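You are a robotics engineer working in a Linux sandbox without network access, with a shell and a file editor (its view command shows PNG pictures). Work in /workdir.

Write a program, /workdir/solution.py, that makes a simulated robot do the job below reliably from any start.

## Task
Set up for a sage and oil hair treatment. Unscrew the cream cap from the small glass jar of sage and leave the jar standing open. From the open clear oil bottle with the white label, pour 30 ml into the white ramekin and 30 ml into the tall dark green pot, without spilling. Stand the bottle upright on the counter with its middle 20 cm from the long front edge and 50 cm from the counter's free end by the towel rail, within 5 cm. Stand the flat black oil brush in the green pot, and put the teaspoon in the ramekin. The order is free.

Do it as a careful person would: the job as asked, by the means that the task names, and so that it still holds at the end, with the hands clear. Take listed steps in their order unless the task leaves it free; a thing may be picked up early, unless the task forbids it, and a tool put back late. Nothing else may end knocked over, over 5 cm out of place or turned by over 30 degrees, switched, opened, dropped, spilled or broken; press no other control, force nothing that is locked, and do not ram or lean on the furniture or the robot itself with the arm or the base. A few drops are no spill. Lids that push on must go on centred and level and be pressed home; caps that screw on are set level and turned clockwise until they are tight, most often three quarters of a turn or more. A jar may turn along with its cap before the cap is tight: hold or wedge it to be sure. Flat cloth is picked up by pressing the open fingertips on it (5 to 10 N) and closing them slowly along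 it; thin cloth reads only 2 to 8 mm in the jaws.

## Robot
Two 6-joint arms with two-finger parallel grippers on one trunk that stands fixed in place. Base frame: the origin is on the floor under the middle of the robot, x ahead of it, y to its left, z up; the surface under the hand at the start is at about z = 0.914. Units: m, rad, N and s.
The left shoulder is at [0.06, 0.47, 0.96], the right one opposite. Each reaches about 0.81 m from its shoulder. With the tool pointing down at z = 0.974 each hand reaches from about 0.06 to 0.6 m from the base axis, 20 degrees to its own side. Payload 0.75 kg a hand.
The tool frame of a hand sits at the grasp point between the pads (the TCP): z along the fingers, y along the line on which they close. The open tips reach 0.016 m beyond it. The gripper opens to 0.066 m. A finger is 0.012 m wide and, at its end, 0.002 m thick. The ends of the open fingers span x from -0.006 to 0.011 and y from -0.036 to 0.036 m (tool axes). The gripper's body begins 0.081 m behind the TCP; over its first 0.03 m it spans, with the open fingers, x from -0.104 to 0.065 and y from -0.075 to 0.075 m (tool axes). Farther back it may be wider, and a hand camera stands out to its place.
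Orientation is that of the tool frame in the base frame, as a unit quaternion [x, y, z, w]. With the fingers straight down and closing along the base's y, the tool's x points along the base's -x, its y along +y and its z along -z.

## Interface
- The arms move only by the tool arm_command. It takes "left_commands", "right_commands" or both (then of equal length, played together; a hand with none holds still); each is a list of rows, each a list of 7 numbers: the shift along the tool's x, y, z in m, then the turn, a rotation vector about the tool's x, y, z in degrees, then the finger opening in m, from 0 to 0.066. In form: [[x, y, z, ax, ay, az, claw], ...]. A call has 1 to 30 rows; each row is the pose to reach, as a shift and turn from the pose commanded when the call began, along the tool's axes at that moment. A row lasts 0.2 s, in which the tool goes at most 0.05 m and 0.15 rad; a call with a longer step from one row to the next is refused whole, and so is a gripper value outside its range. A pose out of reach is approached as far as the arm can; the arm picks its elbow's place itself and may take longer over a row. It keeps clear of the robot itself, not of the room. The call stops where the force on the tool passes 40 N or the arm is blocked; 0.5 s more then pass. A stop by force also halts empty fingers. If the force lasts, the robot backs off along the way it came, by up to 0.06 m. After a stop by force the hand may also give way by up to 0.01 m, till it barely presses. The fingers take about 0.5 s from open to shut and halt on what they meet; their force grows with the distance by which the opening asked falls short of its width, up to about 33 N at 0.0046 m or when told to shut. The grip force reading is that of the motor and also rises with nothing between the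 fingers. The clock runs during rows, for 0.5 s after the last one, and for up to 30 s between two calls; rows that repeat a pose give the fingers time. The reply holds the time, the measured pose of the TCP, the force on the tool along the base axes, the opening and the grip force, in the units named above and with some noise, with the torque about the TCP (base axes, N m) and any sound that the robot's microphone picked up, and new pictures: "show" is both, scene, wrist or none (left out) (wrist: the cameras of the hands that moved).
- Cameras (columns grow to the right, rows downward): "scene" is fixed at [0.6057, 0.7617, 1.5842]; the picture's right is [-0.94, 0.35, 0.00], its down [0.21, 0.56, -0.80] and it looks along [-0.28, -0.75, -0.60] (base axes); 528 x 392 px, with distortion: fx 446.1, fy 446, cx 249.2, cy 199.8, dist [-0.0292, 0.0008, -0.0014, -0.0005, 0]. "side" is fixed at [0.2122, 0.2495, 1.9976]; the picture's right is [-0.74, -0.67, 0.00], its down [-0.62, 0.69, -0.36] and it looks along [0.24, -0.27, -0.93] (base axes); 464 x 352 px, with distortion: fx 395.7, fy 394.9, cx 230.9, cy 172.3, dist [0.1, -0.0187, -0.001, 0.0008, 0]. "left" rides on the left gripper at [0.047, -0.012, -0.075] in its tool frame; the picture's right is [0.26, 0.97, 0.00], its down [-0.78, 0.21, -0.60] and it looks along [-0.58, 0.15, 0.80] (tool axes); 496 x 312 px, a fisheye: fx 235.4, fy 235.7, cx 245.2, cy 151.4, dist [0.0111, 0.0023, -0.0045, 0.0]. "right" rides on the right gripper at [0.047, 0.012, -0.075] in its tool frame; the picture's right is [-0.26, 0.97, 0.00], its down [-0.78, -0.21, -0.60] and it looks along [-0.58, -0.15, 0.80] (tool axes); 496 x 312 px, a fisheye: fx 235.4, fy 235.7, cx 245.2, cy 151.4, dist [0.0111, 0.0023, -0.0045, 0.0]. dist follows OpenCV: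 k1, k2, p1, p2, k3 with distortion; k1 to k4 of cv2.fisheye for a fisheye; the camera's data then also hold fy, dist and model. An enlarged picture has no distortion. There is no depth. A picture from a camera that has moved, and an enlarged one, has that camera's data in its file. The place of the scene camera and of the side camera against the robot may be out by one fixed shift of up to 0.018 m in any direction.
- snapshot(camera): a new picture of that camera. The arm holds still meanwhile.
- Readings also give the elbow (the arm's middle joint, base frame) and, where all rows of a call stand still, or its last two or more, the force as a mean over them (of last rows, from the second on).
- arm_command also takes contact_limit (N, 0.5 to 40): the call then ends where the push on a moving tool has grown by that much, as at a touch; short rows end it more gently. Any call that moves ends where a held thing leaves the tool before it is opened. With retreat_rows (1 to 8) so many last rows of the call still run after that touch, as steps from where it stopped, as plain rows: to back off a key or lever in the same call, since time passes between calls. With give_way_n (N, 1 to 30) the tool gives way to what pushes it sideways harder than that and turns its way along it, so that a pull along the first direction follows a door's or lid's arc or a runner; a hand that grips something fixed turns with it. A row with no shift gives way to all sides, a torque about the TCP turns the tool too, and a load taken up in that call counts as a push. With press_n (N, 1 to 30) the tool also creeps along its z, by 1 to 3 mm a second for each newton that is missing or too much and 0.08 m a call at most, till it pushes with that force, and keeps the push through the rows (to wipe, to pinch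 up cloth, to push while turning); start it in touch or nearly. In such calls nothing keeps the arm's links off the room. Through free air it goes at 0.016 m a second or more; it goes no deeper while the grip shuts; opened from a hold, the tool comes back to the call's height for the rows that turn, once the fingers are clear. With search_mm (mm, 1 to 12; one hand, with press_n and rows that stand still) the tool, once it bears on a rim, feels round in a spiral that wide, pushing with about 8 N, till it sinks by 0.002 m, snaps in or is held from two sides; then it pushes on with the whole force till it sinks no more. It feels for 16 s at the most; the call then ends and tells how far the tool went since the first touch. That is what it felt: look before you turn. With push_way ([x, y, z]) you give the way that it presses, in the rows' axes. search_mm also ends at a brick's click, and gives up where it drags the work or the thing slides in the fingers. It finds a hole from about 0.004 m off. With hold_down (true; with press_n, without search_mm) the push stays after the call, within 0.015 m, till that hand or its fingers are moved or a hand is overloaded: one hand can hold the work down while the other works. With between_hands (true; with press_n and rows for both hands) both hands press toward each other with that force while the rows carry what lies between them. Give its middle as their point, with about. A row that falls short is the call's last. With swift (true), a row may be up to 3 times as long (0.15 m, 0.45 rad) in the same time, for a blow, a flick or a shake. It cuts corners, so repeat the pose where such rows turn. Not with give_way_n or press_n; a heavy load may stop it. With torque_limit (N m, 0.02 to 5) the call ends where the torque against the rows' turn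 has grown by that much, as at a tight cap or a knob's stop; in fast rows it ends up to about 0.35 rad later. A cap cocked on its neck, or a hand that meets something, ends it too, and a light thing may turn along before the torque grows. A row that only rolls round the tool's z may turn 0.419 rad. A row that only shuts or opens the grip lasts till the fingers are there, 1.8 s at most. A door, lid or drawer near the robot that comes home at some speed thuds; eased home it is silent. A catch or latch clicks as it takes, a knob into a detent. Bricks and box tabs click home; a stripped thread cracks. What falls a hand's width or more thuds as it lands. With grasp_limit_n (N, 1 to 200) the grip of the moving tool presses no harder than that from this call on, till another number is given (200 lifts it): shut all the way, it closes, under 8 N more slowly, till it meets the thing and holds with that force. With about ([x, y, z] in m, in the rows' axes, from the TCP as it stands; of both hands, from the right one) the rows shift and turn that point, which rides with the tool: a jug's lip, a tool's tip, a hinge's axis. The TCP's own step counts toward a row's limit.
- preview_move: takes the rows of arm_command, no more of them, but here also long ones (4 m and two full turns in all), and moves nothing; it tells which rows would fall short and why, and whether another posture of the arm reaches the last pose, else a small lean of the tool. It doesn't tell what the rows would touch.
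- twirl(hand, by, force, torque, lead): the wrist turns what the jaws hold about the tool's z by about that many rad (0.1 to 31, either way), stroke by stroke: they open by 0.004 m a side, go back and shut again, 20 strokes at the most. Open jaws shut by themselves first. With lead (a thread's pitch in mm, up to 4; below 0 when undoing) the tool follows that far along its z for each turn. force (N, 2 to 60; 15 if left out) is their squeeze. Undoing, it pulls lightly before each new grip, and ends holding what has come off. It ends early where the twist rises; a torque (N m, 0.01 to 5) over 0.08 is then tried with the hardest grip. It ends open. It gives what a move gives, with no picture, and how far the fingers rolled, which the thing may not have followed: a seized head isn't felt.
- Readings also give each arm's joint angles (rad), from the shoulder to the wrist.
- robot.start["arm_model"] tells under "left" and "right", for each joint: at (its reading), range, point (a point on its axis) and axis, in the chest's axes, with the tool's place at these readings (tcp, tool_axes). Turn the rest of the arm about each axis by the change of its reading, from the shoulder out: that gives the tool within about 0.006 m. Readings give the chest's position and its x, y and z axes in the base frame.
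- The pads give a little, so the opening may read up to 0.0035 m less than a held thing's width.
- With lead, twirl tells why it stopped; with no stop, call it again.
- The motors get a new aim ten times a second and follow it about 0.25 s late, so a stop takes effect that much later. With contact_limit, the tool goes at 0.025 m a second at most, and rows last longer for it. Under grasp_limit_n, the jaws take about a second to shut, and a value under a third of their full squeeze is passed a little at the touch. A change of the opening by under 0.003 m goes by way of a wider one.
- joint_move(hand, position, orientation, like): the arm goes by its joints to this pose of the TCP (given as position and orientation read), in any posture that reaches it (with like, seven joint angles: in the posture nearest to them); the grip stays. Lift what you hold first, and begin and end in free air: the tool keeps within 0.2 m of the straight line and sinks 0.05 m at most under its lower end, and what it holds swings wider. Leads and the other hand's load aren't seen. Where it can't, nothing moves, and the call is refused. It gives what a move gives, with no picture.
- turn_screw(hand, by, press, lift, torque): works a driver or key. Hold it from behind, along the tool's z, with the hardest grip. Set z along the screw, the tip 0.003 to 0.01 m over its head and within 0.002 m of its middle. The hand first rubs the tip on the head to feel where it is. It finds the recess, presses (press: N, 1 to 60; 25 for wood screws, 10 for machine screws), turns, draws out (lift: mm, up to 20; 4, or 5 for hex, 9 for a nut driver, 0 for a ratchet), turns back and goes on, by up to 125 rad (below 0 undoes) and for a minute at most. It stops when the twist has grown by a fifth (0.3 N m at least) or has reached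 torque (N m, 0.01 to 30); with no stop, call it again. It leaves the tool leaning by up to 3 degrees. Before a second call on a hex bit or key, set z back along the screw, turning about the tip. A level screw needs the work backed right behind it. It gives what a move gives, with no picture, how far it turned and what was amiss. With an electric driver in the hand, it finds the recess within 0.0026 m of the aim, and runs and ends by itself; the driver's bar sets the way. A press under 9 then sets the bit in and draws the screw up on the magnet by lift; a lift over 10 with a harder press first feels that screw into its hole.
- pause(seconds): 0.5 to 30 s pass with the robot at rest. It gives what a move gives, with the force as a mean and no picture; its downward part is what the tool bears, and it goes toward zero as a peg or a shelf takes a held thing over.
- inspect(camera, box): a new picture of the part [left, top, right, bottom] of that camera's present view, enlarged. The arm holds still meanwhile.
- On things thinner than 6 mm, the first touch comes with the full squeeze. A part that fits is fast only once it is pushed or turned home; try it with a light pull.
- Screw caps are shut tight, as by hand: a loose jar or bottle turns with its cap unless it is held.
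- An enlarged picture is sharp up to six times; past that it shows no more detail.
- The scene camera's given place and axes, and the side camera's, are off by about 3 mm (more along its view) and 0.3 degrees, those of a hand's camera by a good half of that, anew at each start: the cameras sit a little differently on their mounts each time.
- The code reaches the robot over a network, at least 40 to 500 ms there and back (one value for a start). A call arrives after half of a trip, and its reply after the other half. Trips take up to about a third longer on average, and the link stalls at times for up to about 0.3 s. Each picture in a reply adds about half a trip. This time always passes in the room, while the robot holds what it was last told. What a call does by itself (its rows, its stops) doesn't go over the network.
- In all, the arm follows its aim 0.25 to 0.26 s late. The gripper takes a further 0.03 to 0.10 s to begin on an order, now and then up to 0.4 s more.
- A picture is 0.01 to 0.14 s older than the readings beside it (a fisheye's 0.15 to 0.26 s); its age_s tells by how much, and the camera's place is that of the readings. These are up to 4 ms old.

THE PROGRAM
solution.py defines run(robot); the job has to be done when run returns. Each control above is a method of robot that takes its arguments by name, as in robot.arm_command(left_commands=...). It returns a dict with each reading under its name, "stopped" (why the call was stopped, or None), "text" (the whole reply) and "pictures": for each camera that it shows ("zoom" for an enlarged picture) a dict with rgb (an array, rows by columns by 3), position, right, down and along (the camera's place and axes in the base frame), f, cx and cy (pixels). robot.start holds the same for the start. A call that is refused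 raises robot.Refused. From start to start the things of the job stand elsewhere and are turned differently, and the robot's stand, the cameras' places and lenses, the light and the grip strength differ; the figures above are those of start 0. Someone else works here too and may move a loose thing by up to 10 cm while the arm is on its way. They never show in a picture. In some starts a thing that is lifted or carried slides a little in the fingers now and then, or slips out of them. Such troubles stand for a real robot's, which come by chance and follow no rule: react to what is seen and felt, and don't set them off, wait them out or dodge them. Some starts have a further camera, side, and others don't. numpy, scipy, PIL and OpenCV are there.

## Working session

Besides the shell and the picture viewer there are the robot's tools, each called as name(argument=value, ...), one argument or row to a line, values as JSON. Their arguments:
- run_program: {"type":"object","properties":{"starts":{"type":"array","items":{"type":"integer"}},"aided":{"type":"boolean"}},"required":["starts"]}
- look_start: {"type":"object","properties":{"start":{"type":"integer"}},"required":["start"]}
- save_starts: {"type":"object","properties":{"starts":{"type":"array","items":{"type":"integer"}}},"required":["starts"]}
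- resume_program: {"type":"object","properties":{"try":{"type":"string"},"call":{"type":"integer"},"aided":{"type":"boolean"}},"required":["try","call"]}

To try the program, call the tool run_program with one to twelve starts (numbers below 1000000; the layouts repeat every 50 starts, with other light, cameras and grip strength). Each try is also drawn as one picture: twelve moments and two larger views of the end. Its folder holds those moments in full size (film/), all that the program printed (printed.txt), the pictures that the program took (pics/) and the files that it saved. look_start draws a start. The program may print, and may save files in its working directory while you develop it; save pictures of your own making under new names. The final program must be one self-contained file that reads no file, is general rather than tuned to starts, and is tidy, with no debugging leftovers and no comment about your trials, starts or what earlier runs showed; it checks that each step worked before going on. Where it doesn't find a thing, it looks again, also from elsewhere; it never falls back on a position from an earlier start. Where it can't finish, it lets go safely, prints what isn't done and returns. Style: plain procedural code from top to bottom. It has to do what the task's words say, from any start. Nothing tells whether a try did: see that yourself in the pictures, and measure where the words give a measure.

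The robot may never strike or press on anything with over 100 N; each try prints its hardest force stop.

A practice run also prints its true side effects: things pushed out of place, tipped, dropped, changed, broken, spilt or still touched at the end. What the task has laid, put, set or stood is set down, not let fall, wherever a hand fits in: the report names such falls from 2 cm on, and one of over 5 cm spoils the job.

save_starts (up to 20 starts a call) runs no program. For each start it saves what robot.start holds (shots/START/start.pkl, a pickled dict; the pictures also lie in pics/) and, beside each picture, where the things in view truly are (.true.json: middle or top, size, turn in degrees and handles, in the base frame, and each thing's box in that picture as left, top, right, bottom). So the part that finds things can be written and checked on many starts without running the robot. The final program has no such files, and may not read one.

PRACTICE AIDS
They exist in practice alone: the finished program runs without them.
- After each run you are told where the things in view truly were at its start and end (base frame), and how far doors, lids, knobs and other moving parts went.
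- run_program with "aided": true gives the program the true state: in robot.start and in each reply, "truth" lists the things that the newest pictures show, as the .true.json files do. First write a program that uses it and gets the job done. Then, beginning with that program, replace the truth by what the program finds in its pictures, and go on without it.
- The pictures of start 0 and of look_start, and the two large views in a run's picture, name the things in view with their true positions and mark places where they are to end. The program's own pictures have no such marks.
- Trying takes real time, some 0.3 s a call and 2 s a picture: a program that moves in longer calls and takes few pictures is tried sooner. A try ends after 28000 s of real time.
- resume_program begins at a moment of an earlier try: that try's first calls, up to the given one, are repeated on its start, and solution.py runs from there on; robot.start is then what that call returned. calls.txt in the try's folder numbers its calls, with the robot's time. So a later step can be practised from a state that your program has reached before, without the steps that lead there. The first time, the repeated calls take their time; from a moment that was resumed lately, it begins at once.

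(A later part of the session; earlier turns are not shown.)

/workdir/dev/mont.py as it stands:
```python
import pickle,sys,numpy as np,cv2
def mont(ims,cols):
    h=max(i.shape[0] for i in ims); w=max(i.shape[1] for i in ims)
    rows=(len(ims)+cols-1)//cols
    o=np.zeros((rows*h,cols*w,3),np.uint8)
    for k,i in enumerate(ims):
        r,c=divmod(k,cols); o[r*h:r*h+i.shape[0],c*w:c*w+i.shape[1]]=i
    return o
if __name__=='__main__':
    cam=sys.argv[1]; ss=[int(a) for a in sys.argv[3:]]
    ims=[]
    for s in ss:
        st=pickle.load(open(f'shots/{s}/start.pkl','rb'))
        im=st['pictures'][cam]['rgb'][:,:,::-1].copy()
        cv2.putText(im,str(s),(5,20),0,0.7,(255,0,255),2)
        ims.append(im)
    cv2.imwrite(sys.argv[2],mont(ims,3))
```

```bash
cd /workdir; cat src/d_find.py; cat dev/dbg.py
```

```text
# ---------------------------------------------------------------- the things and how they look

PALE, GREEN, DARK, SOLID = range(4)
LABEL_FOOT, BAND_FOOT, LABEL_TOP, BOTTLE_TOP = 0.019, 0.0798, 0.0847, 0.14
JAR_TOP, CAP_HEIGHT = 0.099, 0.016

# Round things, as cylinders: radius, foot, top, colour of the foot, of the wall and of the top (None: no clear edge).
ROUND = {
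    "ramekin": [(0.045, 0.038, 0.046, None, PALE, PALE), (0.0425, 0.002, 0.036, SOLID, SOLID, None)],
    "pot": [(0.033, 0.0, 0.1, DARK, DARK, GREEN)],
    "jar": [(0.023, JAR_TOP - CAP_HEIGHT, JAR_TOP, None, SOLID, PALE), (0.0187, 0.004, 0.07, None, SOLID, None)],
    "open jar": [(0.0187, 0.004, 0.071, None, SOLID, SOLID)],
    "cap": [(0.023, 0.0, CAP_HEIGHT, None, SOLID, PALE)],
    "bottle": [(0.0235, LABEL_FOOT, 0.082, None, SOLID, SOLID)],
}
HEIGHT = {"ramekin": 0.046, "pot": 0.1, "jar": JAR_TOP, "open jar": 0.094, "cap": CAP_HEIGHT, "bottle": BOTTLE_TOP}

CLEAR = {"ramekin": 0.55, "pot": 0.4, "jar": 0.5, "open jar": 0.5, "cap": 0.5, "bottle": 0.5, "brush": 0.5, "spoon": 0.45}
WIDTH = {"bottle": 0.046, "jar": 0.044, "open jar": 0.038, "cap": 0.044, "brush": 0.009, "spoon": 0.005}

# Flat things, as stations along their length: x, half width, height, colour up to the next station.
FLAT = {
    "brush": np.array([(-0.1, 0, 0.005, DARK), (-0.1, 0.0055, 0.005, DARK), (0.045, 0.0055, 0.005, DARK),
                       (0.045, 0.0178, 0.005, DARK), (0.075, 0.0178, 0.005, SOLID), (0.1, 0.0175, 0.005, SOLID),
                       (0.1, 0, 0.005, SOLID)]),
    "spoon": np.array([(x, width, z, SOLID) for x, width, z in (
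        (-0.07, 0, 0.002), (-0.066, 0.0047, 0.002), (-0.045, 0.0043, 0.005), (0.015, 0.002, 0.013),
        (0.023, 0.004, 0.011), (0.031, 0.0115, 0.01), (0.044, 0.0145, 0.009), (0.057, 0.012, 0.009),
        (0.066, 0.007, 0.009), (0.07, 0, 0.009))]),
}

# How they rest in their vessels: the x that lies on the rim, possible slopes in degrees, how far the end may slide.
RESTING = {"brush": (-0.003, (64, 68, 72, 76, 80), 0.085), "spoon": (-0.012, (14, 20, 26, 32), 0.03)}
LEANING_CLEAR = {"brush": 0.6, "spoon": 0.45}


def body_balls(name):
    """Balls (x, y, z, radius in the thing's frame) that cover it."""
    if name in FLAT:
        x, width, z, _ = FLAT[name].T
        along = np.linspace(x[0] + 0.008, x[-1] - 0.008, 12)
        return np.c_[along, 0 * along, np.interp(along, x, z), np.interp(along, x, width) + 0.003]
    radius, height = ROUND[name][0][0], HEIGHT[name]
    ball = min(radius, 0.7 * height)
    balls = [(0, 0, z, ball) for z in np.linspace(0.6 * ball, height - 0.6 * ball, int(1.5 * height / ball))]
    if name == "bottle":
        return np.array(balls[:-2] + [(0, 0, 0.1, radius), (0, 0, height - 0.008, 0.013)])
    rim = [(*spin(2, a)[:2, 0] * (radius - 0.008), z, 0.01) for a in np.arange(12) * np.pi / 6 for z in (0.008, height - 0.008)]
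    return np.array(balls + rim * (ball < radius))


def placed_balls(name, pose):
    balls = body_balls(name)
    return np.c_[apply(pose, balls[:, :3]), balls[:, 3]]


def posts(name):
    """Upright cylinders (x, y, radius, height over the counter) that cover the thing where it is."""
    pose = S.place[name]
    if name in ROUND:
        return [(*pose[:2, 3], ROUND[name][0][0], HEIGHT[name])]
    return [(x, y, radius, z - COUNTER + min(radius, 0.006)) for x, y, z, radius in placed_balls(name, pose)]


def outline(name, eye):
    """Points on the thing's outline as seen from the eye, their outward normals and the colour inside them."""
    lines = []
    if name in FLAT:
        for side in (1, -1):
            corners = FLAT[name][:, :3] * [1, side, 1]
            for a, b, colour in zip(corners, corners[1:], FLAT[name][:, 3]):
                lines.append((np.linspace(a, b, int(norm(b - a) / 0.005) + 2), np.cross(UP * side, b - a), colour))
    for radius, foot, top, foot_colour, wall_colour, top_colour in ROUND.get(name, ()):
        facing = np.arctan2(eye[1], eye[0])
        half = np.arccos(min(radius / (norm(eye[:2]) + 1e-9), 1))
        for z, colour, way in ((foot, foot_colour, -1), (top, top_colour, 1)):
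            first, last = (half, 2 * np.pi - half) if way * (eye[2] - z) > 0 else (-half, half)
            if colour is not None and last > first:
                radial = spin(2, facing + np.linspace(first, last, int((last - first) * radius / 0.004) + 2))[:, :3, 0]
                lines.append((radius * radial + z * UP, radial[1:] + way * UP, colour))
        slant = norm(eye[:2]) / norm(eye - top * UP)
        for radial in spin(2, facing + np.array([-half, half]))[:, :3, 0] if half else ():
            heights = np.linspace(foot, top, int((top - foot) * slant / 0.004) + 2)
            lines.append((radius * radial + np.outer(heights, UP), radial, wall_colour))
    return edge_points(lines, eye)


def edge_points(lines, eye):
    points, normals, colours = [], [], []
    for line, outward, colour in lines:
        points.append((line[1:] + line[:-1]) / 2)
        normal = np.cross(np.diff(line, axis=0), points[-1] - eye)
        normals.append(normal * np.sign((normal * outward).sum(1))[:, None] / norm(normal, axis=1)[:, None])
        colours += [int(colour)] * len(normal)
    return np.vstack(points), np.vstack(normals), np.array(colours)


def ramp(values, low, high):
    return np.clip((values - low) / (high - low), 0, 1)


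def colour_layers(picture):
    """How pale, green, dark and unlike wood each pixel is, and its colour with the wood's grain and glare taken out."""
    rgb = blur(picture["rgb"].astype(np.float32), 0.6) + 1
    red, green, blue = np.moveaxis(rgb, -1, 0)
    sure = (red > 90) & (blue < 0.3 * red) & (green < 0.8 * red)
    picture["even"] = rgb = rgb / (np.median(red[sure]) if sure.mean() > 0.03 else 180)
    red, green, blue = np.moveaxis(rgb, -1, 0)
    span = int(min(0.055 * picture["f"] / max(picture["pose"][2, 3] - COUNTER, 0.1), 150))
    glare = cv2.morphologyEx(blur(blue, span / 12), cv2.MORPH_OPEN, np.ones((span, span)))
    glare = np.clip(1.2 * glare - 0.12, 0, 0.45) * ramp(red, 0.85, 1.0)
    wood = ramp((blue - glare) / red, 0.27, 0.13) * ramp(green / red, 0.92, 0.82)
    solid, bright = 1 - wood * ramp(red, 0.15, 0.3), np.maximum(red, green)
    plain = solid[..., None] * rgb + (1 - solid[..., None]) * np.float32([0.9, 0.5, 0.0])
    return np.dstack([solid * ramp(bright, 0.55, 0.8) * ramp(green / red, 0.78, 0.88), ramp(red / green, 0.95, 0.75),
                      solid * ramp(bright - glare, 0.9, 0.7), solid]), plain


def paint_balls(mask, picture, balls):
    ray = balls[:, :3] - picture["pose"][:3, 3]
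    depth = norm(ray, axis=1) if picture.get("model") == "fisheye" else ray @ picture["pose"][:3, 2]
    ahead = (ray @ picture["pose"][:3, 2] > 0.2 * norm(ray, axis=1)) & (depth > balls[:, 3])
    for pixel, size in zip(project(picture, balls[ahead, :3]), (balls[:, 3] / depth)[ahead]):
        cv2.circle(mask, tuple(int(v) for v in pixel), int(picture["f"] * np.tan(np.arcsin(size))) + 1, 0, -1)


def prepare(picture):
    """Adds the picture's colour layers, and a mask of what the robot and its load do not hide."""
    picture["colours"], picture["plain"] = colour_layers(picture)
    mask = np.ones(picture["rgb"].shape[:2], np.float32)
    for hand in HANDS:
        gap, tool = S.reply[hand + "_finger_gap"], tool_pose(hand)
        if picture["camera"] != hand:
            centres, radii = arm_balls(hand, joints(hand), gap)
            upper = apply(true_links(hand, joints(hand))[0], UPPER_ARM_BALLS[:, :3])
            paint_balls(mask, picture, np.r_[np.c_[centres, radii + 0.004], np.c_[upper, UPPER_ARM_BALLS[:, 3]]])
            continue
        for side in (-1, 1):
            corners = [(x, side * (gap / 2 + y), z) for xs, ys, z in FINGER for x in xs for y in ys]
            pixels = project(dict(picture, pose=picture["mount"]), np.linspace(corners, corners[::-1], 5).reshape(-1, 3))
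            cv2.fillConvexPoly(mask, cv2.convexHull(pixels.astype(np.int32)), 0)
        mask[shrink(picture["rgb"].max(-1) < 8, 3)] = 0
    picture["free"] = mask
    picture["held"] = {name: tool_pose(hand) @ pose for hand, (name, pose) in S.held.items()}
    return picture


FINGER = [((-0.008, 0.008), (-0.001, 0.004), 0.018), ((-0.033, 0.02), (-0.001, 0.03), -0.045),
          ((-0.04, 0.0), (0.0, 0.045), -0.05)]


def open_view(picture, name, where=None):
    """The mask of what neither the robot nor the other things hide; those behind `where` do not count."""
    mask, eye = picture["free"].copy(), picture["pose"][:3, 3]
    for other, pose in {**S.place, **picture["held"]}.items():
        if other != name:
            balls = placed_balls(other, pose)
            if where is not None:
                balls = balls[norm(balls[:, :3] - eye, axis=1) < norm(where - eye)]
            paint_balls(mask, picture, balls)
    return mask


def candidates(name, pictures, near=None):
    """The likeliest poses of the thing on the counter, by its colours and its shape."""
    cell = 3 * MAP_STEP
    grid = map_grid(3)
    masks = [open_view(picture, name) for picture in pictures]

    def layer(colour, height):
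        total, weight = 0, 1e-3
        for picture, mask in zip(pictures, masks):
            points = grid + height * UP
            size = pixel_size(picture, points)
            smooth = blur(picture["colours"][..., colour], max(0.3, 0.3 * cell / np.percentile(size, 10)))
            image, seen = sample(picture, np.dstack([smooth, mask]), points)
            trust = seen * image[..., 1] / (1 + (size / 0.004) ** 2)
            total, weight = total + trust * image[..., 0], weight + trust
        return (total / weight).astype(np.float32)

    def contrast(image, inside, around):
        return cv2.filter2D(image, -1, (inside / inside.sum() - around / around.sum()).astype(np.float32))

    x, y = np.meshgrid(*[np.arange(-38, 39) * cell] * 2, indexing="ij")
    scores, yaws = [], [0.0]
    if name in FLAT:
        yaws = np.arange(72) * np.pi / 36
        image, stations = layer(SOLID, 0.006), FLAT[name]
        for yaw in yaws:
            along, across = x * np.cos(yaw) + y * np.sin(yaw), np.abs(y * np.cos(yaw) - x * np.sin(yaw))
            beyond = np.maximum(across - np.interp(along, *stations[1:-1, :2].T), np.abs(along) - stations[-1, 0])
            scores.append(contrast(image, ramp(beyond, cell / 2, -cell / 2), (beyond > cell) & (beyond < 0.012)))
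    else:
        radius, foot, top, _, wall_colour, top_colour = ROUND[name][0]
        beyond = np.hypot(x, y) - radius
        inside, around = (beyond < 0) & (beyond > -0.022), (beyond > cell) & (beyond < 0.014)
        scores.append(0.7 * contrast(layer(top_colour, top), inside, around)
                      + 0.3 * contrast(layer(SOLID, HEIGHT[name] / 3), inside, around))
    scores = np.array(scores)
    allowed = ((grid[..., 0] > S.edge) & (grid[..., 0] < S.edge + (0.29 if near is None else 0.36)) & (grid[..., 1] < S.end)
               & (grid[..., 1] > S.end - 1.0))
    if near is not None:
        allowed &= norm(grid[..., :2] - near[:2, 3], axis=-1) < 0.14
    best, found = np.where(allowed, scores.max(0), -1), []
    while len(found) < 3 and best.max() > 0.15:
        i, j = np.unravel_index(best.argmax(), best.shape)
        found.append((shift(grid[i, j]) @ spin(2, yaws[scores[:, i, j].argmax()]), best[i, j]))
        best[(norm(grid - grid[i, j], axis=-1) < 0.025) | (best < 0.6 * found[0][1])] = -1
    return found


def fit(name, views, spread, frame=np.eye(4), edges=outline, stay=0.0):
    """Shifts and turns the thing, by about `spread` along the frame's axes, until its outline lies on edges.

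    Each view is a picture and the thing's expected pose in it. Gives the change of the pose in the thing's own
    frame, the share of the outline that shows as an edge and the share of it that is in view. The pose only
    changes if that puts a share of more than `stay` on edges.
    """
    prepared = []
    for picture, pose in views:
        eye = apply(inv(pose), [picture["pose"][:3, 3]])[0]
        points, normals, colours = edges(name, eye)
        mask = open_view(picture, name, pose[:3, 3])
        pixel = norm(points - eye, axis=1) / picture["f"]
        local = dict(picture, pose=inv(pose) @ picture["pose"])
        free, seen = sample(local, mask, points[None])
        keep = (seen & (free > 0.9))[0]
        if keep.sum() > 5:
            prepared.append((local, points[keep], normals[keep], colours[keep], pixel[keep], keep.mean()))
    if not prepared:
        return np.eye(4), 0.0, 0.0
    weights = np.array([share / (np.median(pixel) + 0.0007) for *_, pixel, share in prepared])

    def support(changes, reach):
        shares = []
        for local, points, normals, colours, pixel, _ in prepared:
            step = normals * np.maximum(1.3 * pixel, reach)[:, None]
            inner, outer = [project(local, apply(changes, points + way * step)).astype(np.float32) for way in (-1, 1)]
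            jump = cv2.remap(local["plain"], inner, None, 1) - cv2.remap(local["plain"], outer, None, 1)
            right = np.take_along_axis(cv2.remap(local["colours"], inner, None, 1), colours[None, :, None], -1)[..., 0]
            shares.append((np.tanh(norm(jump, axis=-1) / 0.3) * (0.2 + 0.8 * right)).mean(1))
        return weights @ shares / weights.sum()

    random = np.random.default_rng(0)
    mean, scatter = np.zeros(6), np.eye(6)
    for count, reach in ((1500, 0.003), (500, 0.002), (300, 0.0014), (300, 0.001), (300, 0.0007), (300, 0.0005), (300, 0.0004)):
        trials = random.multivariate_normal(mean, scatter, count)
        x = trials * spread
        changes = frame @ shift(x[:, :3]) @ spin(2, x[:, 5]) @ spin(1, x[:, 4]) @ spin(0, x[:, 3]) @ inv(frame)
        scores = support(changes, reach)
        best = np.argsort(0.004 * (trials ** 2 * (spread > 0)).sum(1) - scores)[:20]
        mean, scatter = trials[best].mean(0), 1.5 * np.cov(trials[best].T) + 0.05 * scatter
    unchanged, in_view = support(np.eye(4)[None], reach)[0], max(share for *_, share in prepared)
    if unchanged + stay > scores[best[0]]:
        return np.eye(4), unchanged, in_view
    return changes[best[0]], scores[best[0]], in_view


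def refit(name, pictures, pose):
    """The pose of a thing on the counter that is close to this one, how well it fits and how much of it shows."""
    spread = np.array([0.004, 0.004, 0, 0, 0, rad(3) * (name in FLAT)])
    change, quality, share = fit(name, [(picture, pose) for picture in pictures], spread)
    return pose @ change, quality, share


def find(name, pictures, near=None, least=0.0):
    """The thing's pose on the counter, or None if the pictures do not show it clearly and better than `least`."""
    best, found = 0, None
    for pose, score in candidates(name, pictures, near):
        pose, quality, share = refit(name, pictures, pose)
        if quality > max(CLEAR[name], least) and share > 0.3 and quality + score / 2 > best:
            best, found = quality + score / 2, pose
    return found


def leaning_in(name, vessel, pictures):
    """The pose in which the pictures best show the thing's handle leaning out over the vessel's rim, and how clearly."""
    on_rim, slopes, slide = RESTING[name]
    yaw, skew, slope = combos(rad(np.arange(0, 360, 4)), rad(np.arange(-24, 25, 6)), rad(slopes))
    rim = shift(S.place[vessel][:3, 3]) @ spin(2, yaw) @ shift(0.006 - ROUND[vessel][0][0], 0, HEIGHT[vessel] + 0.002)
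    x = np.linspace(FLAT[name][0, 0] + 0.008, on_rim, 14)
    handle = np.c_[x, 0 * x, np.interp(x, *FLAT[name][:, [0, 2]].T)]
    poses = rim @ spin(2, skew) @ spin(1, slope) @ shift(-handle[-1])
    points, scores = apply(poses, handle[:-2]), []
    for picture in pictures:
        across = np.cross(poses[:, None, :3, 0], points - picture["pose"][:3, 3])
        across *= 0.011 / norm(across, axis=-1, keepdims=True)
        left, middle, right = [sample(picture, picture["plain"], points + way * across)[0] for way in (-1, 0, 1)]
        colour = sample(picture, picture["colours"][..., int(FLAT[name][0, 3])] * picture["free"], points)[0]
        ridge = np.minimum(norm(middle - left, axis=-1), norm(middle - right, axis=-1))
        scores.append((np.tanh(ridge / 0.3) * colour).mean(1))
    as_put = norm(points[:, 0] - apply(S.place[name], handle)[0], axis=1) < slide
    score = sum(scores) / max(len(scores), 1) * np.where(as_put, 1, 0.85)
    return poses[score.argmax()], score.max()


def find_counter(pictures):
    """Where the wood ends toward the robot and toward the left."""
    grid = map_grid(2)
    wood = np.full(grid.shape[:2], np.nan)
    for picture in pictures:
        image, seen = sample(picture, np.dstack([picture["colours"][..., SOLID], picture["free"]]), grid)
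        seen &= (image[..., 1] > 0.9) & (pixel_size(picture, grid) < 0.008)
        wood = np.fmin(wood, np.where(seen, 1 - 2 * image[..., 0], np.nan))
    wood = np.where(wood > 0, wood, np.nan_to_num(wood) / (1 + len(pictures))) * (grid[..., 1] > -0.4)
    counter = np.cumsum(np.cumsum(wood[::-1], 0)[::-1], 1)
    i, j = np.unravel_index(counter.argmax(), counter.shape)
    S.edge, S.end = grid[i, j, :2]


def sharpen_counter(pictures):
    """Sets the counter's front edge and free end to the first step toward the wood's red, coming from outside."""
    inward, along = np.meshgrid(np.arange(-65, 31) * 0.001, np.arange(0.02, 0.8, 0.004))
    moves = []
    for side, (x, y) in enumerate(((inward, along), (0.4 * along, inward))):
        points = np.stack([S.edge + x, S.end - y, np.full(x.shape, COUNTER)], -1)
        steps = [np.zeros((1, x.shape[1] - 6))]
        for picture in pictures:
            if (picture["pose"][0, 3] > S.edge, picture["pose"][1, 3] < S.end)[side]:
                image, seen = sample(picture, np.dstack([picture["even"] + 0.05, picture["free"]]), points)
                seen &= (image[..., 3] > 0.9) & (pixel_size(picture, points) < 0.0055)
                red = np.log(np.where(seen, image[..., 0], np.nan) / (image[..., 1] + 1e-6))
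                steps.append(red[:, 6:] - red[:, :-6])
        step = np.nanpercentile(np.concatenate(steps), 40, axis=0)
        first = (step > 0.25 * step.max()).argmax()
        moves.append(inward[0, 3 + first + step[first:first + 8].argmax()] * (step.max() > 0.05))
    S.edge, S.end = S.edge + moves[0], S.end - moves[1]


# ======== debugging layer (not part of the final program)
import pickle, time as _time, sys as _sys, copy as _copy, os as _os
LOG=[]; TXT=[]; PICS=[]; TRUTH={}; CKPT={}
TN={'jar':'sage jar','open jar':'sage jar','bottle':'coconut oil bottle','ramekin':'oil dish','pot':'brush pot','brush':'oil brush','spoon':'teaspoon','cap':'spice jar lid'}
def say(*a):
    TXT.append(f"[{len(LOG)} p{len(PICS)-1} t{S.reply['clock']:.0f}] "+' '.join(np.array2string(x,precision=4,suppress_small=True,max_line_width=200) if isinstance(x,np.ndarray) else (f'{x:.3g}' if isinstance(x,(float,np.floating)) else str(x)) for x in a))
_print=print
def print(*a): _print(*a); say('PRINT',*a)
_call=call
def call(control,**arguments):
    t0=_time.time(); r=_call(control,**arguments)
    LOG.append(dict(control=control,args=arguments,r={k:v for k,v in r.items() if k!='pictures'},wall=_time.time()-t0))
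    if control not in('snapshot','inspect'):
        ex=[l for l in r['text'].split('\n') if l.strip() and not l.startswith(('left_','right_','chest','clock','stops so far')) and 'allow' not in l]
        if ex: say('REPLY',control,' | '.join(ex)[:400])
    if r.get('truth'): TRUTH.update({t['name']:t for t in r['truth']})
    return r
def state(): return _copy.deepcopy({k:v for k,v in vars(S).items() if k not in('robot','map','fixed','sightings','reply','troubles')})
def bare(p): return {k:v for k,v in p.items() if k not in('colours','plain','even','free')}
def keep(p):
    if p is not None:
        p['n']=len(LOG); p['i']=len(PICS); p['S']=dict(state(),reply={k:v for k,v in S.reply.items() if k not in('pictures','truth','text','arm_model')}); p['truth']=dict(TRUTH)
        f=_sys._getframe(2); p['why']=[]
        while f and f.f_code.co_name!='run': p['why'].append(f.f_code.co_name); f=f.f_back
        PICS.append(p)
        if len(PICS)>24:
            PICS[-24]=bare(PICS[-24])
    return p
_hp=hand_picture; _reg=register; _fp=fixed_picture
def hand_picture(hand): return keep(_hp(hand))
def fixed_picture(camera,points=None): return keep(_fp(camera,points))
def register(picture,search=False):
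    a=picture['pose']; m=_reg(picture,search); j=untwist(inv(a)@picture['pose'])
    say('  reg',picture.get('camera'),round(m[0],2),int(m[1]),(j[:3]*1000).round(1),np.degrees(j[3:]).round(1)); return m
def off(name,pose):
    t=TRUTH.get(TN[name])
    if not t: return ''
    c=apply(pose,[[0,0,{'brush':.004,'spoon':.007,'jar':.047}.get(name,HEIGHT.get(name,0)/2)]])[0]
    return f"true{((c-t['centre'])*1000).round().astype(int).tolist()} yaw{np.degrees(wrap(np.arctan2(pose[1,0],pose[0,0])-rad(t['yaw']))):.0f} tilt{np.degrees(np.arccos(np.clip(pose[2,2],-1,1))):.0f}/{t.get('tilt')}"
def wrapped(name,after):
    f=globals()[name]
    def g(*a,**k):
        before=state(); r=f(*a,**k); after(before,r,*a,**k); return r
    globals()[name]=g
def delta(a,b): j=untwist(inv(a)@b); return f"d{(j[:3]*1000).round(1).tolist()} r{np.degrees(j[3:]).round(1).tolist()}"
_fit=fit
def fit(name,views,*a,**k):
    r=_fit(name,views,*a,**k)
    if _sys._getframe(3).f_code.co_name not in('look_over','g') or _sys._getframe(1).f_code.co_name!='refit': say('   fit',name,[p.get('i') for p,_ in views][:3],r[1],r[2],delta(np.eye(4),r[0]))
    return r
wrapped('look_at',lambda b,r,name,hand: say('look_at',name,hand,delta(b['place'][name],S.place[name]),off(name,S.place[name])))
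wrapped('look_in_hand',lambda b,r,hand: say('in_hand',hand,S.held[hand][0],delta(b['held'][hand][1],S.held[hand][1]),'gap',S.reply[hand+'_finger_gap'],off(S.held[hand][0],tool_pose(hand)@S.held[hand][1])))
wrapped('look_over',lambda b,r: [say('look_over MOVED',n,delta(b['place'][n],S.place[n]),off(n,S.place[n])) for n in S.place if n in b['place'] and not np.allclose(b['place'][n],S.place[n])])
wrapped('search',lambda b,r,n: say('SEARCH',n,off(n,S.place[n])))
wrapped('survey',lambda b,r: say('survey',list(S.fixed),S.edge,S.end,(np.array([S.edge+.135,S.end-.78])-TRUTH['counter front']['top'][:2]).round(3) if TRUTH else '',[n+' '+off(n,p) for n,p in S.place.items()],[np.degrees(S.error[h][:6]).round(1) for h in HANDS]))
wrapped('oil_level',lambda b,r,p,pose,low,high: say('LEVEL',r,low,high,'window',np.degrees(window_angle(inv(p['pose']@inv(p['mount']))@pose))))
wrapped('tip',lambda b,r,hand,amount,side: say('TIP',hand,amount,f'{np.degrees(tilt_for(amount)):.2f} {np.degrees(r[0]):.2f}',r[1]))
wrapped('pour_some',lambda b,r,hand,name,amount,side: say('POURED',name,f"want {amount:.1f} got {b['oil']-S.oil:.1f} sum {S.poured[name]:.1f} left {S.oil:.1f} e {np.degrees(S.tilt_error):.2f} miss {mouth_miss(hand,name,side)*1e3:.1f}"))
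wrapped('fingers',lambda b,r,hand,claw: say('fingers',hand,claw,r,'z',tool_pose(hand)[2,3]-COUNTER,'F',np.array(S.reply[hand+'_contact_force'])))
wrapped('glide',lambda b,r,hand,pose,**k: say(' glide',hand,r,((tool_pose(hand)[:3,3]-pose[:3,3])*1000).round(1)) if k.get('rounds') in (0,1,4) else None)
wrapped('reach',lambda b,r,hand,*a: say('reach',hand,np.degrees(r[1][[0,-1]]).round().astype(int).tolist()))
wrapped('check_place',lambda b,r,name,*a: say('check_place',name,delta(b['place'][name],S.place[name]),off(name,S.place[name])))
wrapped('roll_to',lambda b,r,hand,a,*k: say(' roll',hand,np.degrees([a,joints(hand)[5]]).round(1),[(tool_pose(h)[:3,3]*1e3).round().astype(int).tolist() for h in HANDS],S.reply[hand+'_finger_gap']) if _sys._getframe(2).f_code.co_name=='unscrew' else None)
wrapped('fit_label',lambda b,r,p,pose,e: say('   fit label',r[1],r[2]*1e3,delta(pose,r[0])))
wrapped('see_bristles',lambda b,r,hand,p: say('BRISTLES',r,delta(b['held'][hand][1],S.held[hand][1]),off('brush',tool_pose(hand)@S.held[hand][1]),'end',((apply(tool_pose(hand)@S.held[hand][1],[(.1,0,.005)])[0]-S.place['pot'][:3,3])*1e3).round()))
wrapped('leaning_in',lambda b,r,name,v,p: say('LEAN',name,r[1],len(p)))
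_attempt=attempt
def attempt(text,step,*a,**kw):
    import traceback
    if not text.startswith('find'): say('=====',text); CKPT[len(LOG)]=dict(state(),sightings=_copy.deepcopy(S.sightings),text=text)
    if any(k in text for k in SKIP): return False
    def logged(*a):
        try: step(*a)
        except GiveUp: raise
        except Exception: TXT.append(traceback.format_exc()); raise
    try: return _attempt(text,logged,*a,**kw)
    except Exception:
        TXT.append(traceback.format_exc()); _print(traceback.format_exc()[-500:])
        try: recover()
        except Exception: TXT.append(traceback.format_exc())
    finally: open('trace.txt','w').write('\n'.join(TXT)+'\n')
_run=run
def run(robot):
    import traceback
    TRUTH.update({t['name']:t for t in robot.start.get('truth',[])})
    if NO_SIDE(robot): robot.start['pictures'].pop('side',None)
    t0=_time.time()
    try: _run(robot)
    except Exception:
        TXT.append(traceback.format_exc()); _print(traceback.format_exc()[-600:])
    TXT.append(f'real {_time.time()-t0:.0f} cpu {_time.process_time():.0f} poured {S.poured}')
    def packed(p): p=bare(p); p['rgb']=cv2.imencode('.png',p['rgb'])[1]; return p
    for k in range(0,len(PICS),25): pickle.dump([packed(p) for p in PICS[k:k+25]],open(f'p{k//25:02d}.pkl','wb'))
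    pickle.dump(dict(start=robot.start,log=LOG,ckpt=CKPT,S=dict(state(),sightings=S.sightings,fixed={c:bare(p) for c,p in S.fixed.items()}),map={c:v[:2] for c,v in getattr(S,'map',{}).items()}),open('log.pkl','wb'))
    open('trace.txt','w').write('\n'.join(TXT)+'\n')
SKIP=()
def NO_SIDE(robot): return int(abs(robot.start['pictures']['scene']['position'][0])*1e4)%3==0
```

```bash
cd /workdir; ls; cat dev/t1.py; python3 dev/t1.py 019_start282 right 66 100 2>&1 | cut -c1-230
```

```text
__pycache__
dev
pics
runs
shots
solution.py
src
start0
v
exec(open('/workdir/dev/lib.py').read())
d=load(sys.argv[1]); h=sys.argv[2]
for n in range(int(sys.argv[3]),int(sys.argv[4])):
    l=d['log'][n]; r=l['r']
    if l['control']=='arm_command':
        S.reply=r; rows=l['args'].get(h+'_commands'); t=[t for t in r.get('truth') or [] if t['name']==TN[sys.argv[5] if len(sys.argv)>5 else 'bottle']]
        print(n,len(rows or []),np.degrees(joints(h)).round().astype(int),'F',np.round(r[h+'_contact_force']).astype(int),'pos',tool_pose(h)[:3,3].round(3),'gap',r[h+'_finger_gap'],r['stopped'] and r['stopped'][11:17], 'oor' if 'out of reach' in r['text'] else '',t and (t[0]['centre'],t[0].get('tilt')))
66 3 [  24   34   81   89   35 -105] F [-15  -9   3] pos [ 0.594 -0.107  0.97 ] gap 0.0659 None  ([0.601, -0.09, 0.984], 0)
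67 1 [  24   34   81   88   35 -103] F [-14  -8   2] pos [ 0.593 -0.103  0.972] gap 0.0659 None  ([0.601, -0.09, 0.984], 0)
68 1 [  24   34   81   89   35 -105] F [3 1 4] pos [ 0.593 -0.104  0.971] gap 0.0659 None  ([0.601, -0.09, 0.984], 0)
69 9 [  26   39   74   86   33 -100] F [-16  -8   2] pos [ 0.61  -0.084  0.963] gap 0.0659 None  ([0.601, -0.09, 0.984], 0)
70 1 [  26   39   73   86   33 -100] F [-16  -8   3] pos [ 0.61  -0.081  0.964] gap 0.0659 None  ([0.601, -0.09, 0.984], 0)
71 2 [  26   40   73   87   33 -101] F [-6 -4  3] pos [ 0.609 -0.079  0.964] gap 0.0437 None  ([0.602, -0.09, 0.984], 0)
72 8 [ 26  38  72  80  34 -93] F [ 4  3 -9] pos [ 0.607 -0.079  0.977] gap 0.0437 None  ([0.6, -0.089, 0.997], 1)
73 1 [ 26  37  72  80  34 -93] F [  3   0 -10] pos [ 0.607 -0.079  0.993] gap 0.0437 None  ([0.6, -0.089, 1.014], 0)
77 16 [  10    7  112   90   60 -119] F [-1 -2  0] pos [ 0.47  -0.224  1.057] gap 0.021 row 16  ([0.477, -0.2, 0.992], 16)
78 9 [  10    6  112   90   60 -120] F [-4 -1  0] pos [ 0.469 -0.225  1.057] gap 0.021 row 9   ([0.477, -0.201, 0.992], 17)
79 11 [  10    6  112   91   60 -120] F [-2  0 -2] pos [ 0.47  -0.226  1.056] gap 0.021 row 11  ([0.477, -0.201, 0.992], 17)
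80 14 [  10    6  112   91   60 -120] F [-3 -1 -1] pos [ 0.47  -0.225  1.057] gap 0.021 row 14  ([0.477, -0.201, 0.992], 17)
83 6 [  10    6  113   91   60 -121] F [-2  0 -1] pos [ 0.469 -0.226  1.056] gap 0.021 row 6   ([0.477, -0.201, 0.992], 18)
84 9 [  10    6  113   91   60 -121] F [-3 -1 -1] pos [ 0.469 -0.226  1.056] gap 0.021 row 9   ([0.477, -0.201, 0.992], 18)
85 11 [   9    6  113   91   60 -121] F [-2  0 -2] pos [ 0.469 -0.226  1.057] gap 0.021 row 11  ([0.477, -0.201, 0.992], 18)
86 14 [  10    6  113   91   60 -121] F [-2  0 -2] pos [ 0.468 -0.226  1.056] gap 0.021 row 14  ([0.477, -0.201, 0.992], 18)
89 6 [   9    6  113   91   60 -121] F [-2 -1 -1] pos [ 0.469 -0.227  1.055] gap 0.021 row 6   ([0.477, -0.201, 0.992], 18)
90 9 [   9    6  113   91   60 -121] F [-2  0 -1] pos [ 0.469 -0.227  1.056] gap 0.021 row 9   ([0.477, -0.201, 0.992], 18)
91 11 [   9    6  113   91   60 -121] F [-2  0 -3] pos [ 0.468 -0.227  1.056] gap 0.021 row 11  ([0.477, -0.201, 0.992], 19)
92 14 [   9    6  113   91   60 -121] F [-2 -1 -1] pos [ 0.468 -0.227  1.056] gap 0.021 row 14  ([0.477, -0.201, 0.992], 19)
95 6 [   9    6  113   91   60 -121] F [-2  0 -2] pos [ 0.468 -0.227  1.055] gap 0.021 row 6   ([0.477, -0.201, 0.992], 19)
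96 8 [   9    6  113   91   60 -121] F [-2  1 -1] pos [ 0.468 -0.227  1.057] gap 0.021 row 8   ([0.477, -0.201, 0.992], 19)
97 11 [   9    6  113   91   60 -121] F [-2  0  0] pos [ 0.468 -0.227  1.056] gap 0.021 row 11  ([0.477, -0.202, 0.992], 19)
98 14 [   9    6  113   91   60 -121] F [-3  1 -2] pos [ 0.468 -0.228  1.056] gap 0.021 row 14  ([0.477, -0.202, 0.992], 19)
```

```bash
cd /workdir; d=$(ls -d */019_start282 2>/dev/null || ls -d 019_start282); echo $d; grep -v "reg \|   fit" $d/trace.txt | sed -n 1,70p | cut -c1-260
```

```text
runs/019_start282
[0 p-1 t0] ===== survey the counter
[36 p19 t78] survey ['scene', 'side'] 0.399 0.328 [-0.001 -0.003] ['pot true[4, 4, 0] yaw12 tilt0/0', 'ramekin true[3, 1, 0] yaw-38 tilt0/0', 'jar true[5, 1, 0] yaw-172 tilt0/0', 'bottle true[3, 0, 0] yaw1 tilt0/0', 'brush true[1, 2, 0] yaw-0 tilt0/0', 'spoon 
[36 p19 t78] ===== pour 30 ml into the ramekin
[42 p22 t90] look_at bottle right d[0.6, 2.6, 0.0] r[0.0, 0.0, -0.5] true[4, 3, 0] yaw1 tilt0/0
[45 p23 t96] look_at bottle right d[3.4, -2.4, 0.0] r[0.0, 0.0, -4.5] true[7, 1, 0] yaw-4 tilt0/0
[47 p24 t102] look_at bottle right d[-2.3, 2.5, 0.0] r[0.0, 0.0, 3.5] true[5, 3, 0] yaw-0 tilt0/0
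[49 p25 t108] look_at bottle right d[2.1, -2.7, 0.0] r[0.0, 0.0, -3.0] true[7, 1, 0] yaw-4 tilt0/0
[51 p26 t114] look_at bottle right d[-3.0, 1.9, 0.0] r[0.0, 0.0, 3.5] true[4, 3, 0] yaw-0 tilt0/0
[54 p27 t121] look_at bottle right d[2.7, -1.3, 0.0] r[0.0, 0.0, -4.4] true[7, 1, 0] yaw-4 tilt0/0
[54 p27 t121] PRINT While trying to pour 30 ml into the ramekin: the things keep moving.
[55 p27 t123] fingers right 0.066 0.0659 z 0.071 F [ -8.2 -11.6   1.7]
[62 p30 t138] look_at bottle right d[-2.6, 1.7, 0.0] r[0.0, 0.0, 5.7] true[4, 3, 0] yaw1 tilt0/0
[62 p30 t138] reach right [[21, 28, 89, 90, 38, -107], [26, 37, 72, 80, 34, -92]]
[66 p31 t143] look_at bottle right d[-0.6, -0.0, 0.0] r[0.0, 0.0, -1.0] true[4, 3, 0] yaw0 tilt0/0
[71 p31 t151]  glide right True [2.2 0.1 2.9]
[72 p31 t152] fingers right 0 0.0437 z 0.0509 F [-6.1 -4.4  2.9]
[75 p32 t156] in_hand right bottle d[-0.7, 0.1, 3.7] r[0.2, -0.0, 1.5] gap 0.0437 true[3, 3, 3] yaw2 tilt1/0
[78 p34 t162] REPLY arm_command stopped in row 16 (right hand): the force on the tool passed its limit at 40 N (the readings are from after the stop); the commanded pose is now the measured one
[79 p34 t164] REPLY arm_command stopped in row 9 (right hand): the force on the tool passed its limit at 41 N (the readings are from after the stop); the commanded pose is now the measured one
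[80 p34 t167] REPLY arm_command stopped in row 11 (right hand): the force on the tool passed its limit at 40 N (the readings are from after the stop); the commanded pose is now the measured one
[81 p34 t171] REPLY arm_command stopped in row 14 (right hand): the force on the tool passed its limit at 40 N (the readings are from after the stop); the commanded pose is now the measured one
[81 p34 t171] PRINT While trying to pour 30 ml into the ramekin: the right arm is held up.
[84 p36 t174] REPLY arm_command stopped in row 6 (right hand): the force on the tool passed its limit at 41 N (the readings are from after the stop); the commanded pose is now the measured one
[85 p36 t176] REPLY arm_command stopped in row 9 (right hand): the force on the tool passed its limit at 41 N (the readings are from after the stop); the commanded pose is now the measured one
[86 p36 t179] REPLY arm_command stopped in row 11 (right hand): the force on the tool passed its limit at 40 N (the readings are from after the stop); the commanded pose is now the measured one
[87 p36 t183] REPLY arm_command stopped in row 14 (right hand): the force on the tool passed its limit at 40 N (the readings are from after the stop); the commanded pose is now the measured one
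[87 p36 t183] PRINT The right hand cannot be drawn back: the right arm is held up.
[90 p38 t186] REPLY arm_command stopped in row 6 (right hand): the force on the tool passed its limit at 40 N (the readings are from after the stop); the commanded pose is now the measured one
[91 p38 t189] REPLY arm_command stopped in row 9 (right hand): the force on the tool passed its limit at 40 N (the readings are from after the stop); the commanded pose is now the measured one
[92 p38 t192] REPLY arm_command stopped in row 11 (right hand): the force on the tool passed its limit at 40 N (the readings are from after the stop); the commanded pose is now the measured one
[93 p38 t195] REPLY arm_command stopped in row 14 (right hand): the force on the tool passed its limit at 40 N (the readings are from after the stop); the commanded pose is now the measured one
[93 p38 t195] PRINT The right hand cannot be drawn back: the right arm is held up.
[96 p40 t200] REPLY arm_command stopped in row 6 (right hand): the force on the tool passed its limit at 40 N (the readings are from after the stop); the commanded pose is now the measured one
[97 p40 t202] REPLY arm_command stopped in row 8 (right hand): the force on the tool passed its limit at 40 N (the readings are from after the stop); the commanded pose is now the measured one
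[98 p40 t205] REPLY arm_command stopped in row 11 (right hand): the force on the tool passed its limit at 40 N (the readings are from after the stop); the commanded pose is now the measured one
[99 p40 t209] REPLY arm_command stopped in row 14 (right hand): the force on the tool passed its limit at 40 N (the readings are from after the stop); the commanded pose is now the measured one
[99 p40 t209] PRINT While trying to pour 30 ml into the ramekin: the right arm is held up.
[102 p42 t212] REPLY arm_command stopped in row 6 (right hand): the force on the tool passed its limit at 40 N (the readings are from after the stop); the commanded pose is now the measured one
[103 p42 t214] REPLY arm_command stopped in row 8 (right hand): the force on the tool passed its limit at 40 N (the readings are from after the stop); the commanded pose is now the measured one
[104 p42 t217] REPLY arm_command stopped in row 11 (right hand): the force on the tool passed its limit at 40 N (the readings are from after the stop); the commanded pose is now the measured one
[105 p42 t220] REPLY arm_command stopped in row 13 (right hand): the force on the tool passed its limit at 40 N (the readings are from after the stop); the commanded pose is now the measured one
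[105 p42 t220] PRINT The right hand cannot be drawn back: the right arm is held up.
[108 p44 t224] REPLY arm_command stopped in row 6 (right hand): the force on the tool passed its limit at 40 N (the readings are from after the stop); the commanded pose is now the measured one
[109 p44 t226] REPLY arm_command stopped in row 8 (right hand): the force on the tool passed its limit at 40 N (the readings are from after the stop); the commanded pose is now the measured one
[110 p44 t229] REPLY arm_command stopped in row 11 (right hand): the force on the tool passed its limit at 40 N (the readings are from after the stop); the commanded pose is now the measured one
[111 p44 t232] REPLY arm_command stopped in row 13 (right hand): the force on the tool passed its limit at 40 N (the readings are from after the stop); the commanded pose is now the measured one
[111 p44 t232] PRINT The right hand cannot be drawn back: the right arm is held up.
[114 p46 t237] REPLY arm_command stopped in row 6 (right hand): the force on the tool passed its limit at 40 N (the readings are from after the stop); the commanded pose is now the measured one
[115 p46 t239] REPLY arm_command stopped in row 8 (right hand): the force on the tool passed its limit at 40 N (the readings are from after the stop); the commanded pose is now the measured one
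[116 p46 t242] REPLY arm_command stopped in row 11 (right hand): the force on the tool passed its limit at 40 N (the readings are from after the stop); the commanded pose is now the measured one
[117 p46 t246] REPLY arm_command stopped in row 14 (right hand): the force on the tool passed its limit at 40 N (the readings are from after the stop); the commanded pose is now the measured one
[117 p46 t246] PRINT While trying to pour 30 ml into the ramekin: the right arm is held up.
[120 p48 t249] REPLY arm_command stopped in row 6 (right hand): the force on the tool passed its limit at 40 N (the readings are from after the stop); the commanded pose is now the measured one
[121 p48 t251] REPLY arm_command stopped in row 9 (right hand): the force on the tool passed its limit at 40 N (the readings are from after the stop); the commanded pose is now the measured one
[122 p48 t254] REPLY arm_command stopped in row 11 (right hand): the force on the tool passed its limit at 40 N (the readings are from after the stop); the commanded pose is now the measured one
[123 p48 t257] REPLY arm_command stopped in row 13 (right hand): the force on the tool passed its limit at 40 N (the readings are from after the stop); the commanded pose is now the measured one
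[123 p48 t257] PRINT The right hand cannot be drawn back: the right arm is held up.
[126 p50 t260] REPLY arm_command stopped in row 6 (right hand): the force on the tool passed its limit at 40 N (the readings are from after the stop); the commanded pose is now the measured one
[127 p50 t263] REPLY arm_command stopped in row 8 (right hand): the force on the tool passed its limit at 40 N (the readings are from after the stop); the commanded pose is now the measured one
[128 p50 t266] REPLY arm_command stopped in row 11 (right hand): the force on the tool passed its limit at 40 N (the readings are from after the stop); the commanded pose is now the measured one
[129 p50 t269] REPLY arm_command stopped in row 13 (right hand): the force on the tool passed its limit at 40 N (the readings are from after the stop); the commanded pose is now the measured one
[129 p50 t269] PRINT The right hand cannot be drawn back: the right arm is held up.
[129 p50 t269] ===== pour 30 ml into the pot
[133 p52 t279] REPLY arm_command stopped in row 2 (right hand): the force on the tool passed its limit at 40 N (the readings are from after the stop); the commanded pose is now the measured one
[135 p52 t281] REPLY arm_command stopped in row 2 (right hand): the force on the tool passed its limit at 45 N (the readings are from after the stop); the commanded pose is now the measured one
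[137 p52 t284] REPLY arm_command stopped in row 2 (right hand): the force on the tool passed its limit at 41 N (the readings are from after the stop); the commanded pose is now the measured one
[139 p53 t285] in_hand right bottle d[0.0, -0.0, 0.0] r[0.0, -0.0, -0.0] gap 0.0209 true[-20, -12, 89] yaw17 tilt6/6
[142 p55 t288] REPLY arm_command stopped in row 6 (right hand): the force on the tool passed its limit at 40 N (the readings are from after the stop); the commanded pose is now the measured one
[144 p55 t292] REPLY arm_command stopped in row 2 (right hand): the force on the tool passed its limit at 40 N (the readings are from after the stop); the commanded pose is now the measured one
[146 p55 t295] REPLY arm_command stopped in row 2 (right hand): the force on the tool passed its limit at 40 N (the readings are from after the stop); the commanded pose is now the measured one
```

```bash
cd /workdir; cat dev/lib.py; cat dev/pics.py; python3 dev/pics.py 019_start282 2 32 35 53 36 >/dev/null; ls runs/019_start282 | head -30; sed -n 74,84p runs/019_start282/calls.txt | cut -c1-200
```

```text
# offline access to the library and to logged runs
import sys,pickle,json,os,glob,numpy as np,cv2
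sys.path.insert(0,'/workdir/dev')
from mont import mont
for f in sorted(glob.glob('/workdir/src/[a-y]_*.py')): exec(compile(open(f).read(),f,'exec'))
def load(run):
    d=pickle.load(open(f'/workdir/runs/{run}/log.pkl','rb')); S.__dict__.update(d['S'])
    d['pics']=[dict(p,rgb=cv2.imdecode(p['rgb'],1)) for f in sorted(glob.glob(f'/workdir/runs/{run}/p[0-9]*.pkl')) for p in pickle.load(open(f,'rb'))]; return d
def show(ims,cols,name='a',scale=1):
    m=mont([np.ascontiguousarray(np.clip(i,0,255).astype(np.uint8)[...,::-1]) if i.ndim==3 else cv2.cvtColor(np.clip(i,0,255).astype(np.uint8),cv2.COLOR_GRAY2BGR) for i in ims],cols)
    if scale!=1: m=cv2.resize(m,None,fx=scale,fy=scale,interpolation=cv2.INTER_AREA)
    cv2.imwrite(f'/workdir/v/{name}.png',m)
def draw(im,pic,pts,col=(255,0,255),k=1):
    for u in project(pic,np.asarray(pts)).reshape(-1,2):
        if np.isfinite(u).all() and abs(u).max()<5000: cv2.circle(im,tuple(int(v) for v in np.round(((u+.5)*k-.5)*16)),8,col,-1,cv2.LINE_AA,4)
np.set_printoptions(precision=4,suppress=True,linewidth=170)
TN={'jar':'sage jar','bottle':'coconut oil bottle','ramekin':'oil dish','pot':'brush pot','brush':'oil brush','spoon':'teaspoon','cap':'spice jar lid'}
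SHOTS=sorted(int(n) for n in os.listdir('/workdir/shots'))
def shot(n):
    st=pickle.load(open(f'/workdir/shots/{n}/start.pkl','rb')); T={}; B={}
    for c in ('side','scene'):
        th=json.load(open(f'/workdir/shots/{n}/pics/000_{c}.true.json'))['things']; T.update({t['name']:t for t in th}); B[c]={t['name']:t['box'] for t in th if 'box' in t}
    P={c:dict(p,camera=c,pose=camera_pose(p)) for c,p in st['pictures'].items()}
    return st,T,B,P
def ring(r,z,n=24):
    a=np.arange(n)*2*np.pi/n; return np.c_[r*np.cos(a),r*np.sin(a),np.full(n,z)]
def fix_shift(T,B,P):
    'moves the fixed cameras so that the true boxes fit'
    for c in B:
        def res(x):
            out=[]
            for k in ('jar','bottle','ramekin','pot','cap'):
                if TN[k] in B[c]:
                    t=T[TN[k]]; sx,sy,sz=np.array(t['size'])/2
                    pts=apply(shift(t['centre'])@spin(2,rad(t['yaw'])),np.array(combos([-sx,sx],[-sy,sy],[-sz,sz])).T)
                    u=project(dict(P[c],pose=shift(x)@P[c]['pose']),pts); b=np.array(B[c][TN[k]])
                    out+=list((u.min(0)+u.max(0))/2-(b[:2]+b[2:])/2)
            return np.r_[out,x/.01]
        x=least_squares(res,np.zeros(3),x_scale=.01,loss='soft_l1').x; P[c]['pose']=shift(x)@P[c]['pose']
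def layouts():
    f='/workdir/dev/layouts.pkl'
    if not os.path.exists(f):
        L=[]
        for n in range(50):
            st,T,B,P=shot(n); e=T['counter front']['top']
            L.append(dict(edge=e[0]-.135,end=e[1]+.78,place={k:np.r_[T[TN[k]]['centre'][:2],rad(T[TN[k]]['yaw'])] for k in TN if k!='cap'}))
        pickle.dump(L,open(f,'wb'))
    return pickle.load(open(f,'rb'))
def restore(d,i):
    'state of the program at picture i, and the prepared picture'
    p=dict(d['pics'][i]); S.__dict__.update(p['S']); return prepare(p)
def lean_of(d,i,hand):
    'S.held after picture i (from the next picture)'
    return d['pics'][i+1]['S']['held'][hand][1]
# pics.py run cols i...
exec(open('/workdir/dev/lib.py').read())
d=load(sys.argv[1]); ims=[]
for i in map(int,sys.argv[3:]):
    p=restore(d,i); im=p['rgb'].copy()
    nxt=d['pics'][min(i+1,len(d['pics'])-1)]['S']['held']
    for h,(n,g) in S.held.items():
        for gg,col in((g,(255,0,255)),(nxt[h][1],(0,255,255))) if h in nxt else ((g,(255,0,255)),):
            pose=tool_pose(h)@gg; eye=apply(inv(pose),[p['pose'][:3,3]])[0]
            draw(im,p,apply(pose,(label_edges if n=='bottle' else outline)(n,eye)[0]),col)
    ims.append(cv2.resize(im,(496,int(496*im.shape[0]/im.shape[1]))))
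show(ims,int(sys.argv[2]))
calls.txt
film
film.png
log.pkl
p00.pkl
p01.pkl
p02.pkl
p03.pkl
p04.pkl
p05.pkl
p06.pkl
p07.pkl
p08.pkl
p09.pkl
p10.pkl
p11.pkl
p12.pkl
p13.pkl
p14.pkl
p15.pkl
p16.pkl
p17.pkl
pics
printed.txt
solution.py
trace.txt
74 155.5 s arm_command
75 155.7 s snapshot
76 156.9 s snapshot
77 157.2 s snapshot
78 161.8 s arm_command
79 164.2 s arm_command
80 167.1 s arm_command
81 170.6 s arm_command
82 170.9 s snapshot
83 171.2 s snapshot
84 173.8 s arm_command
```

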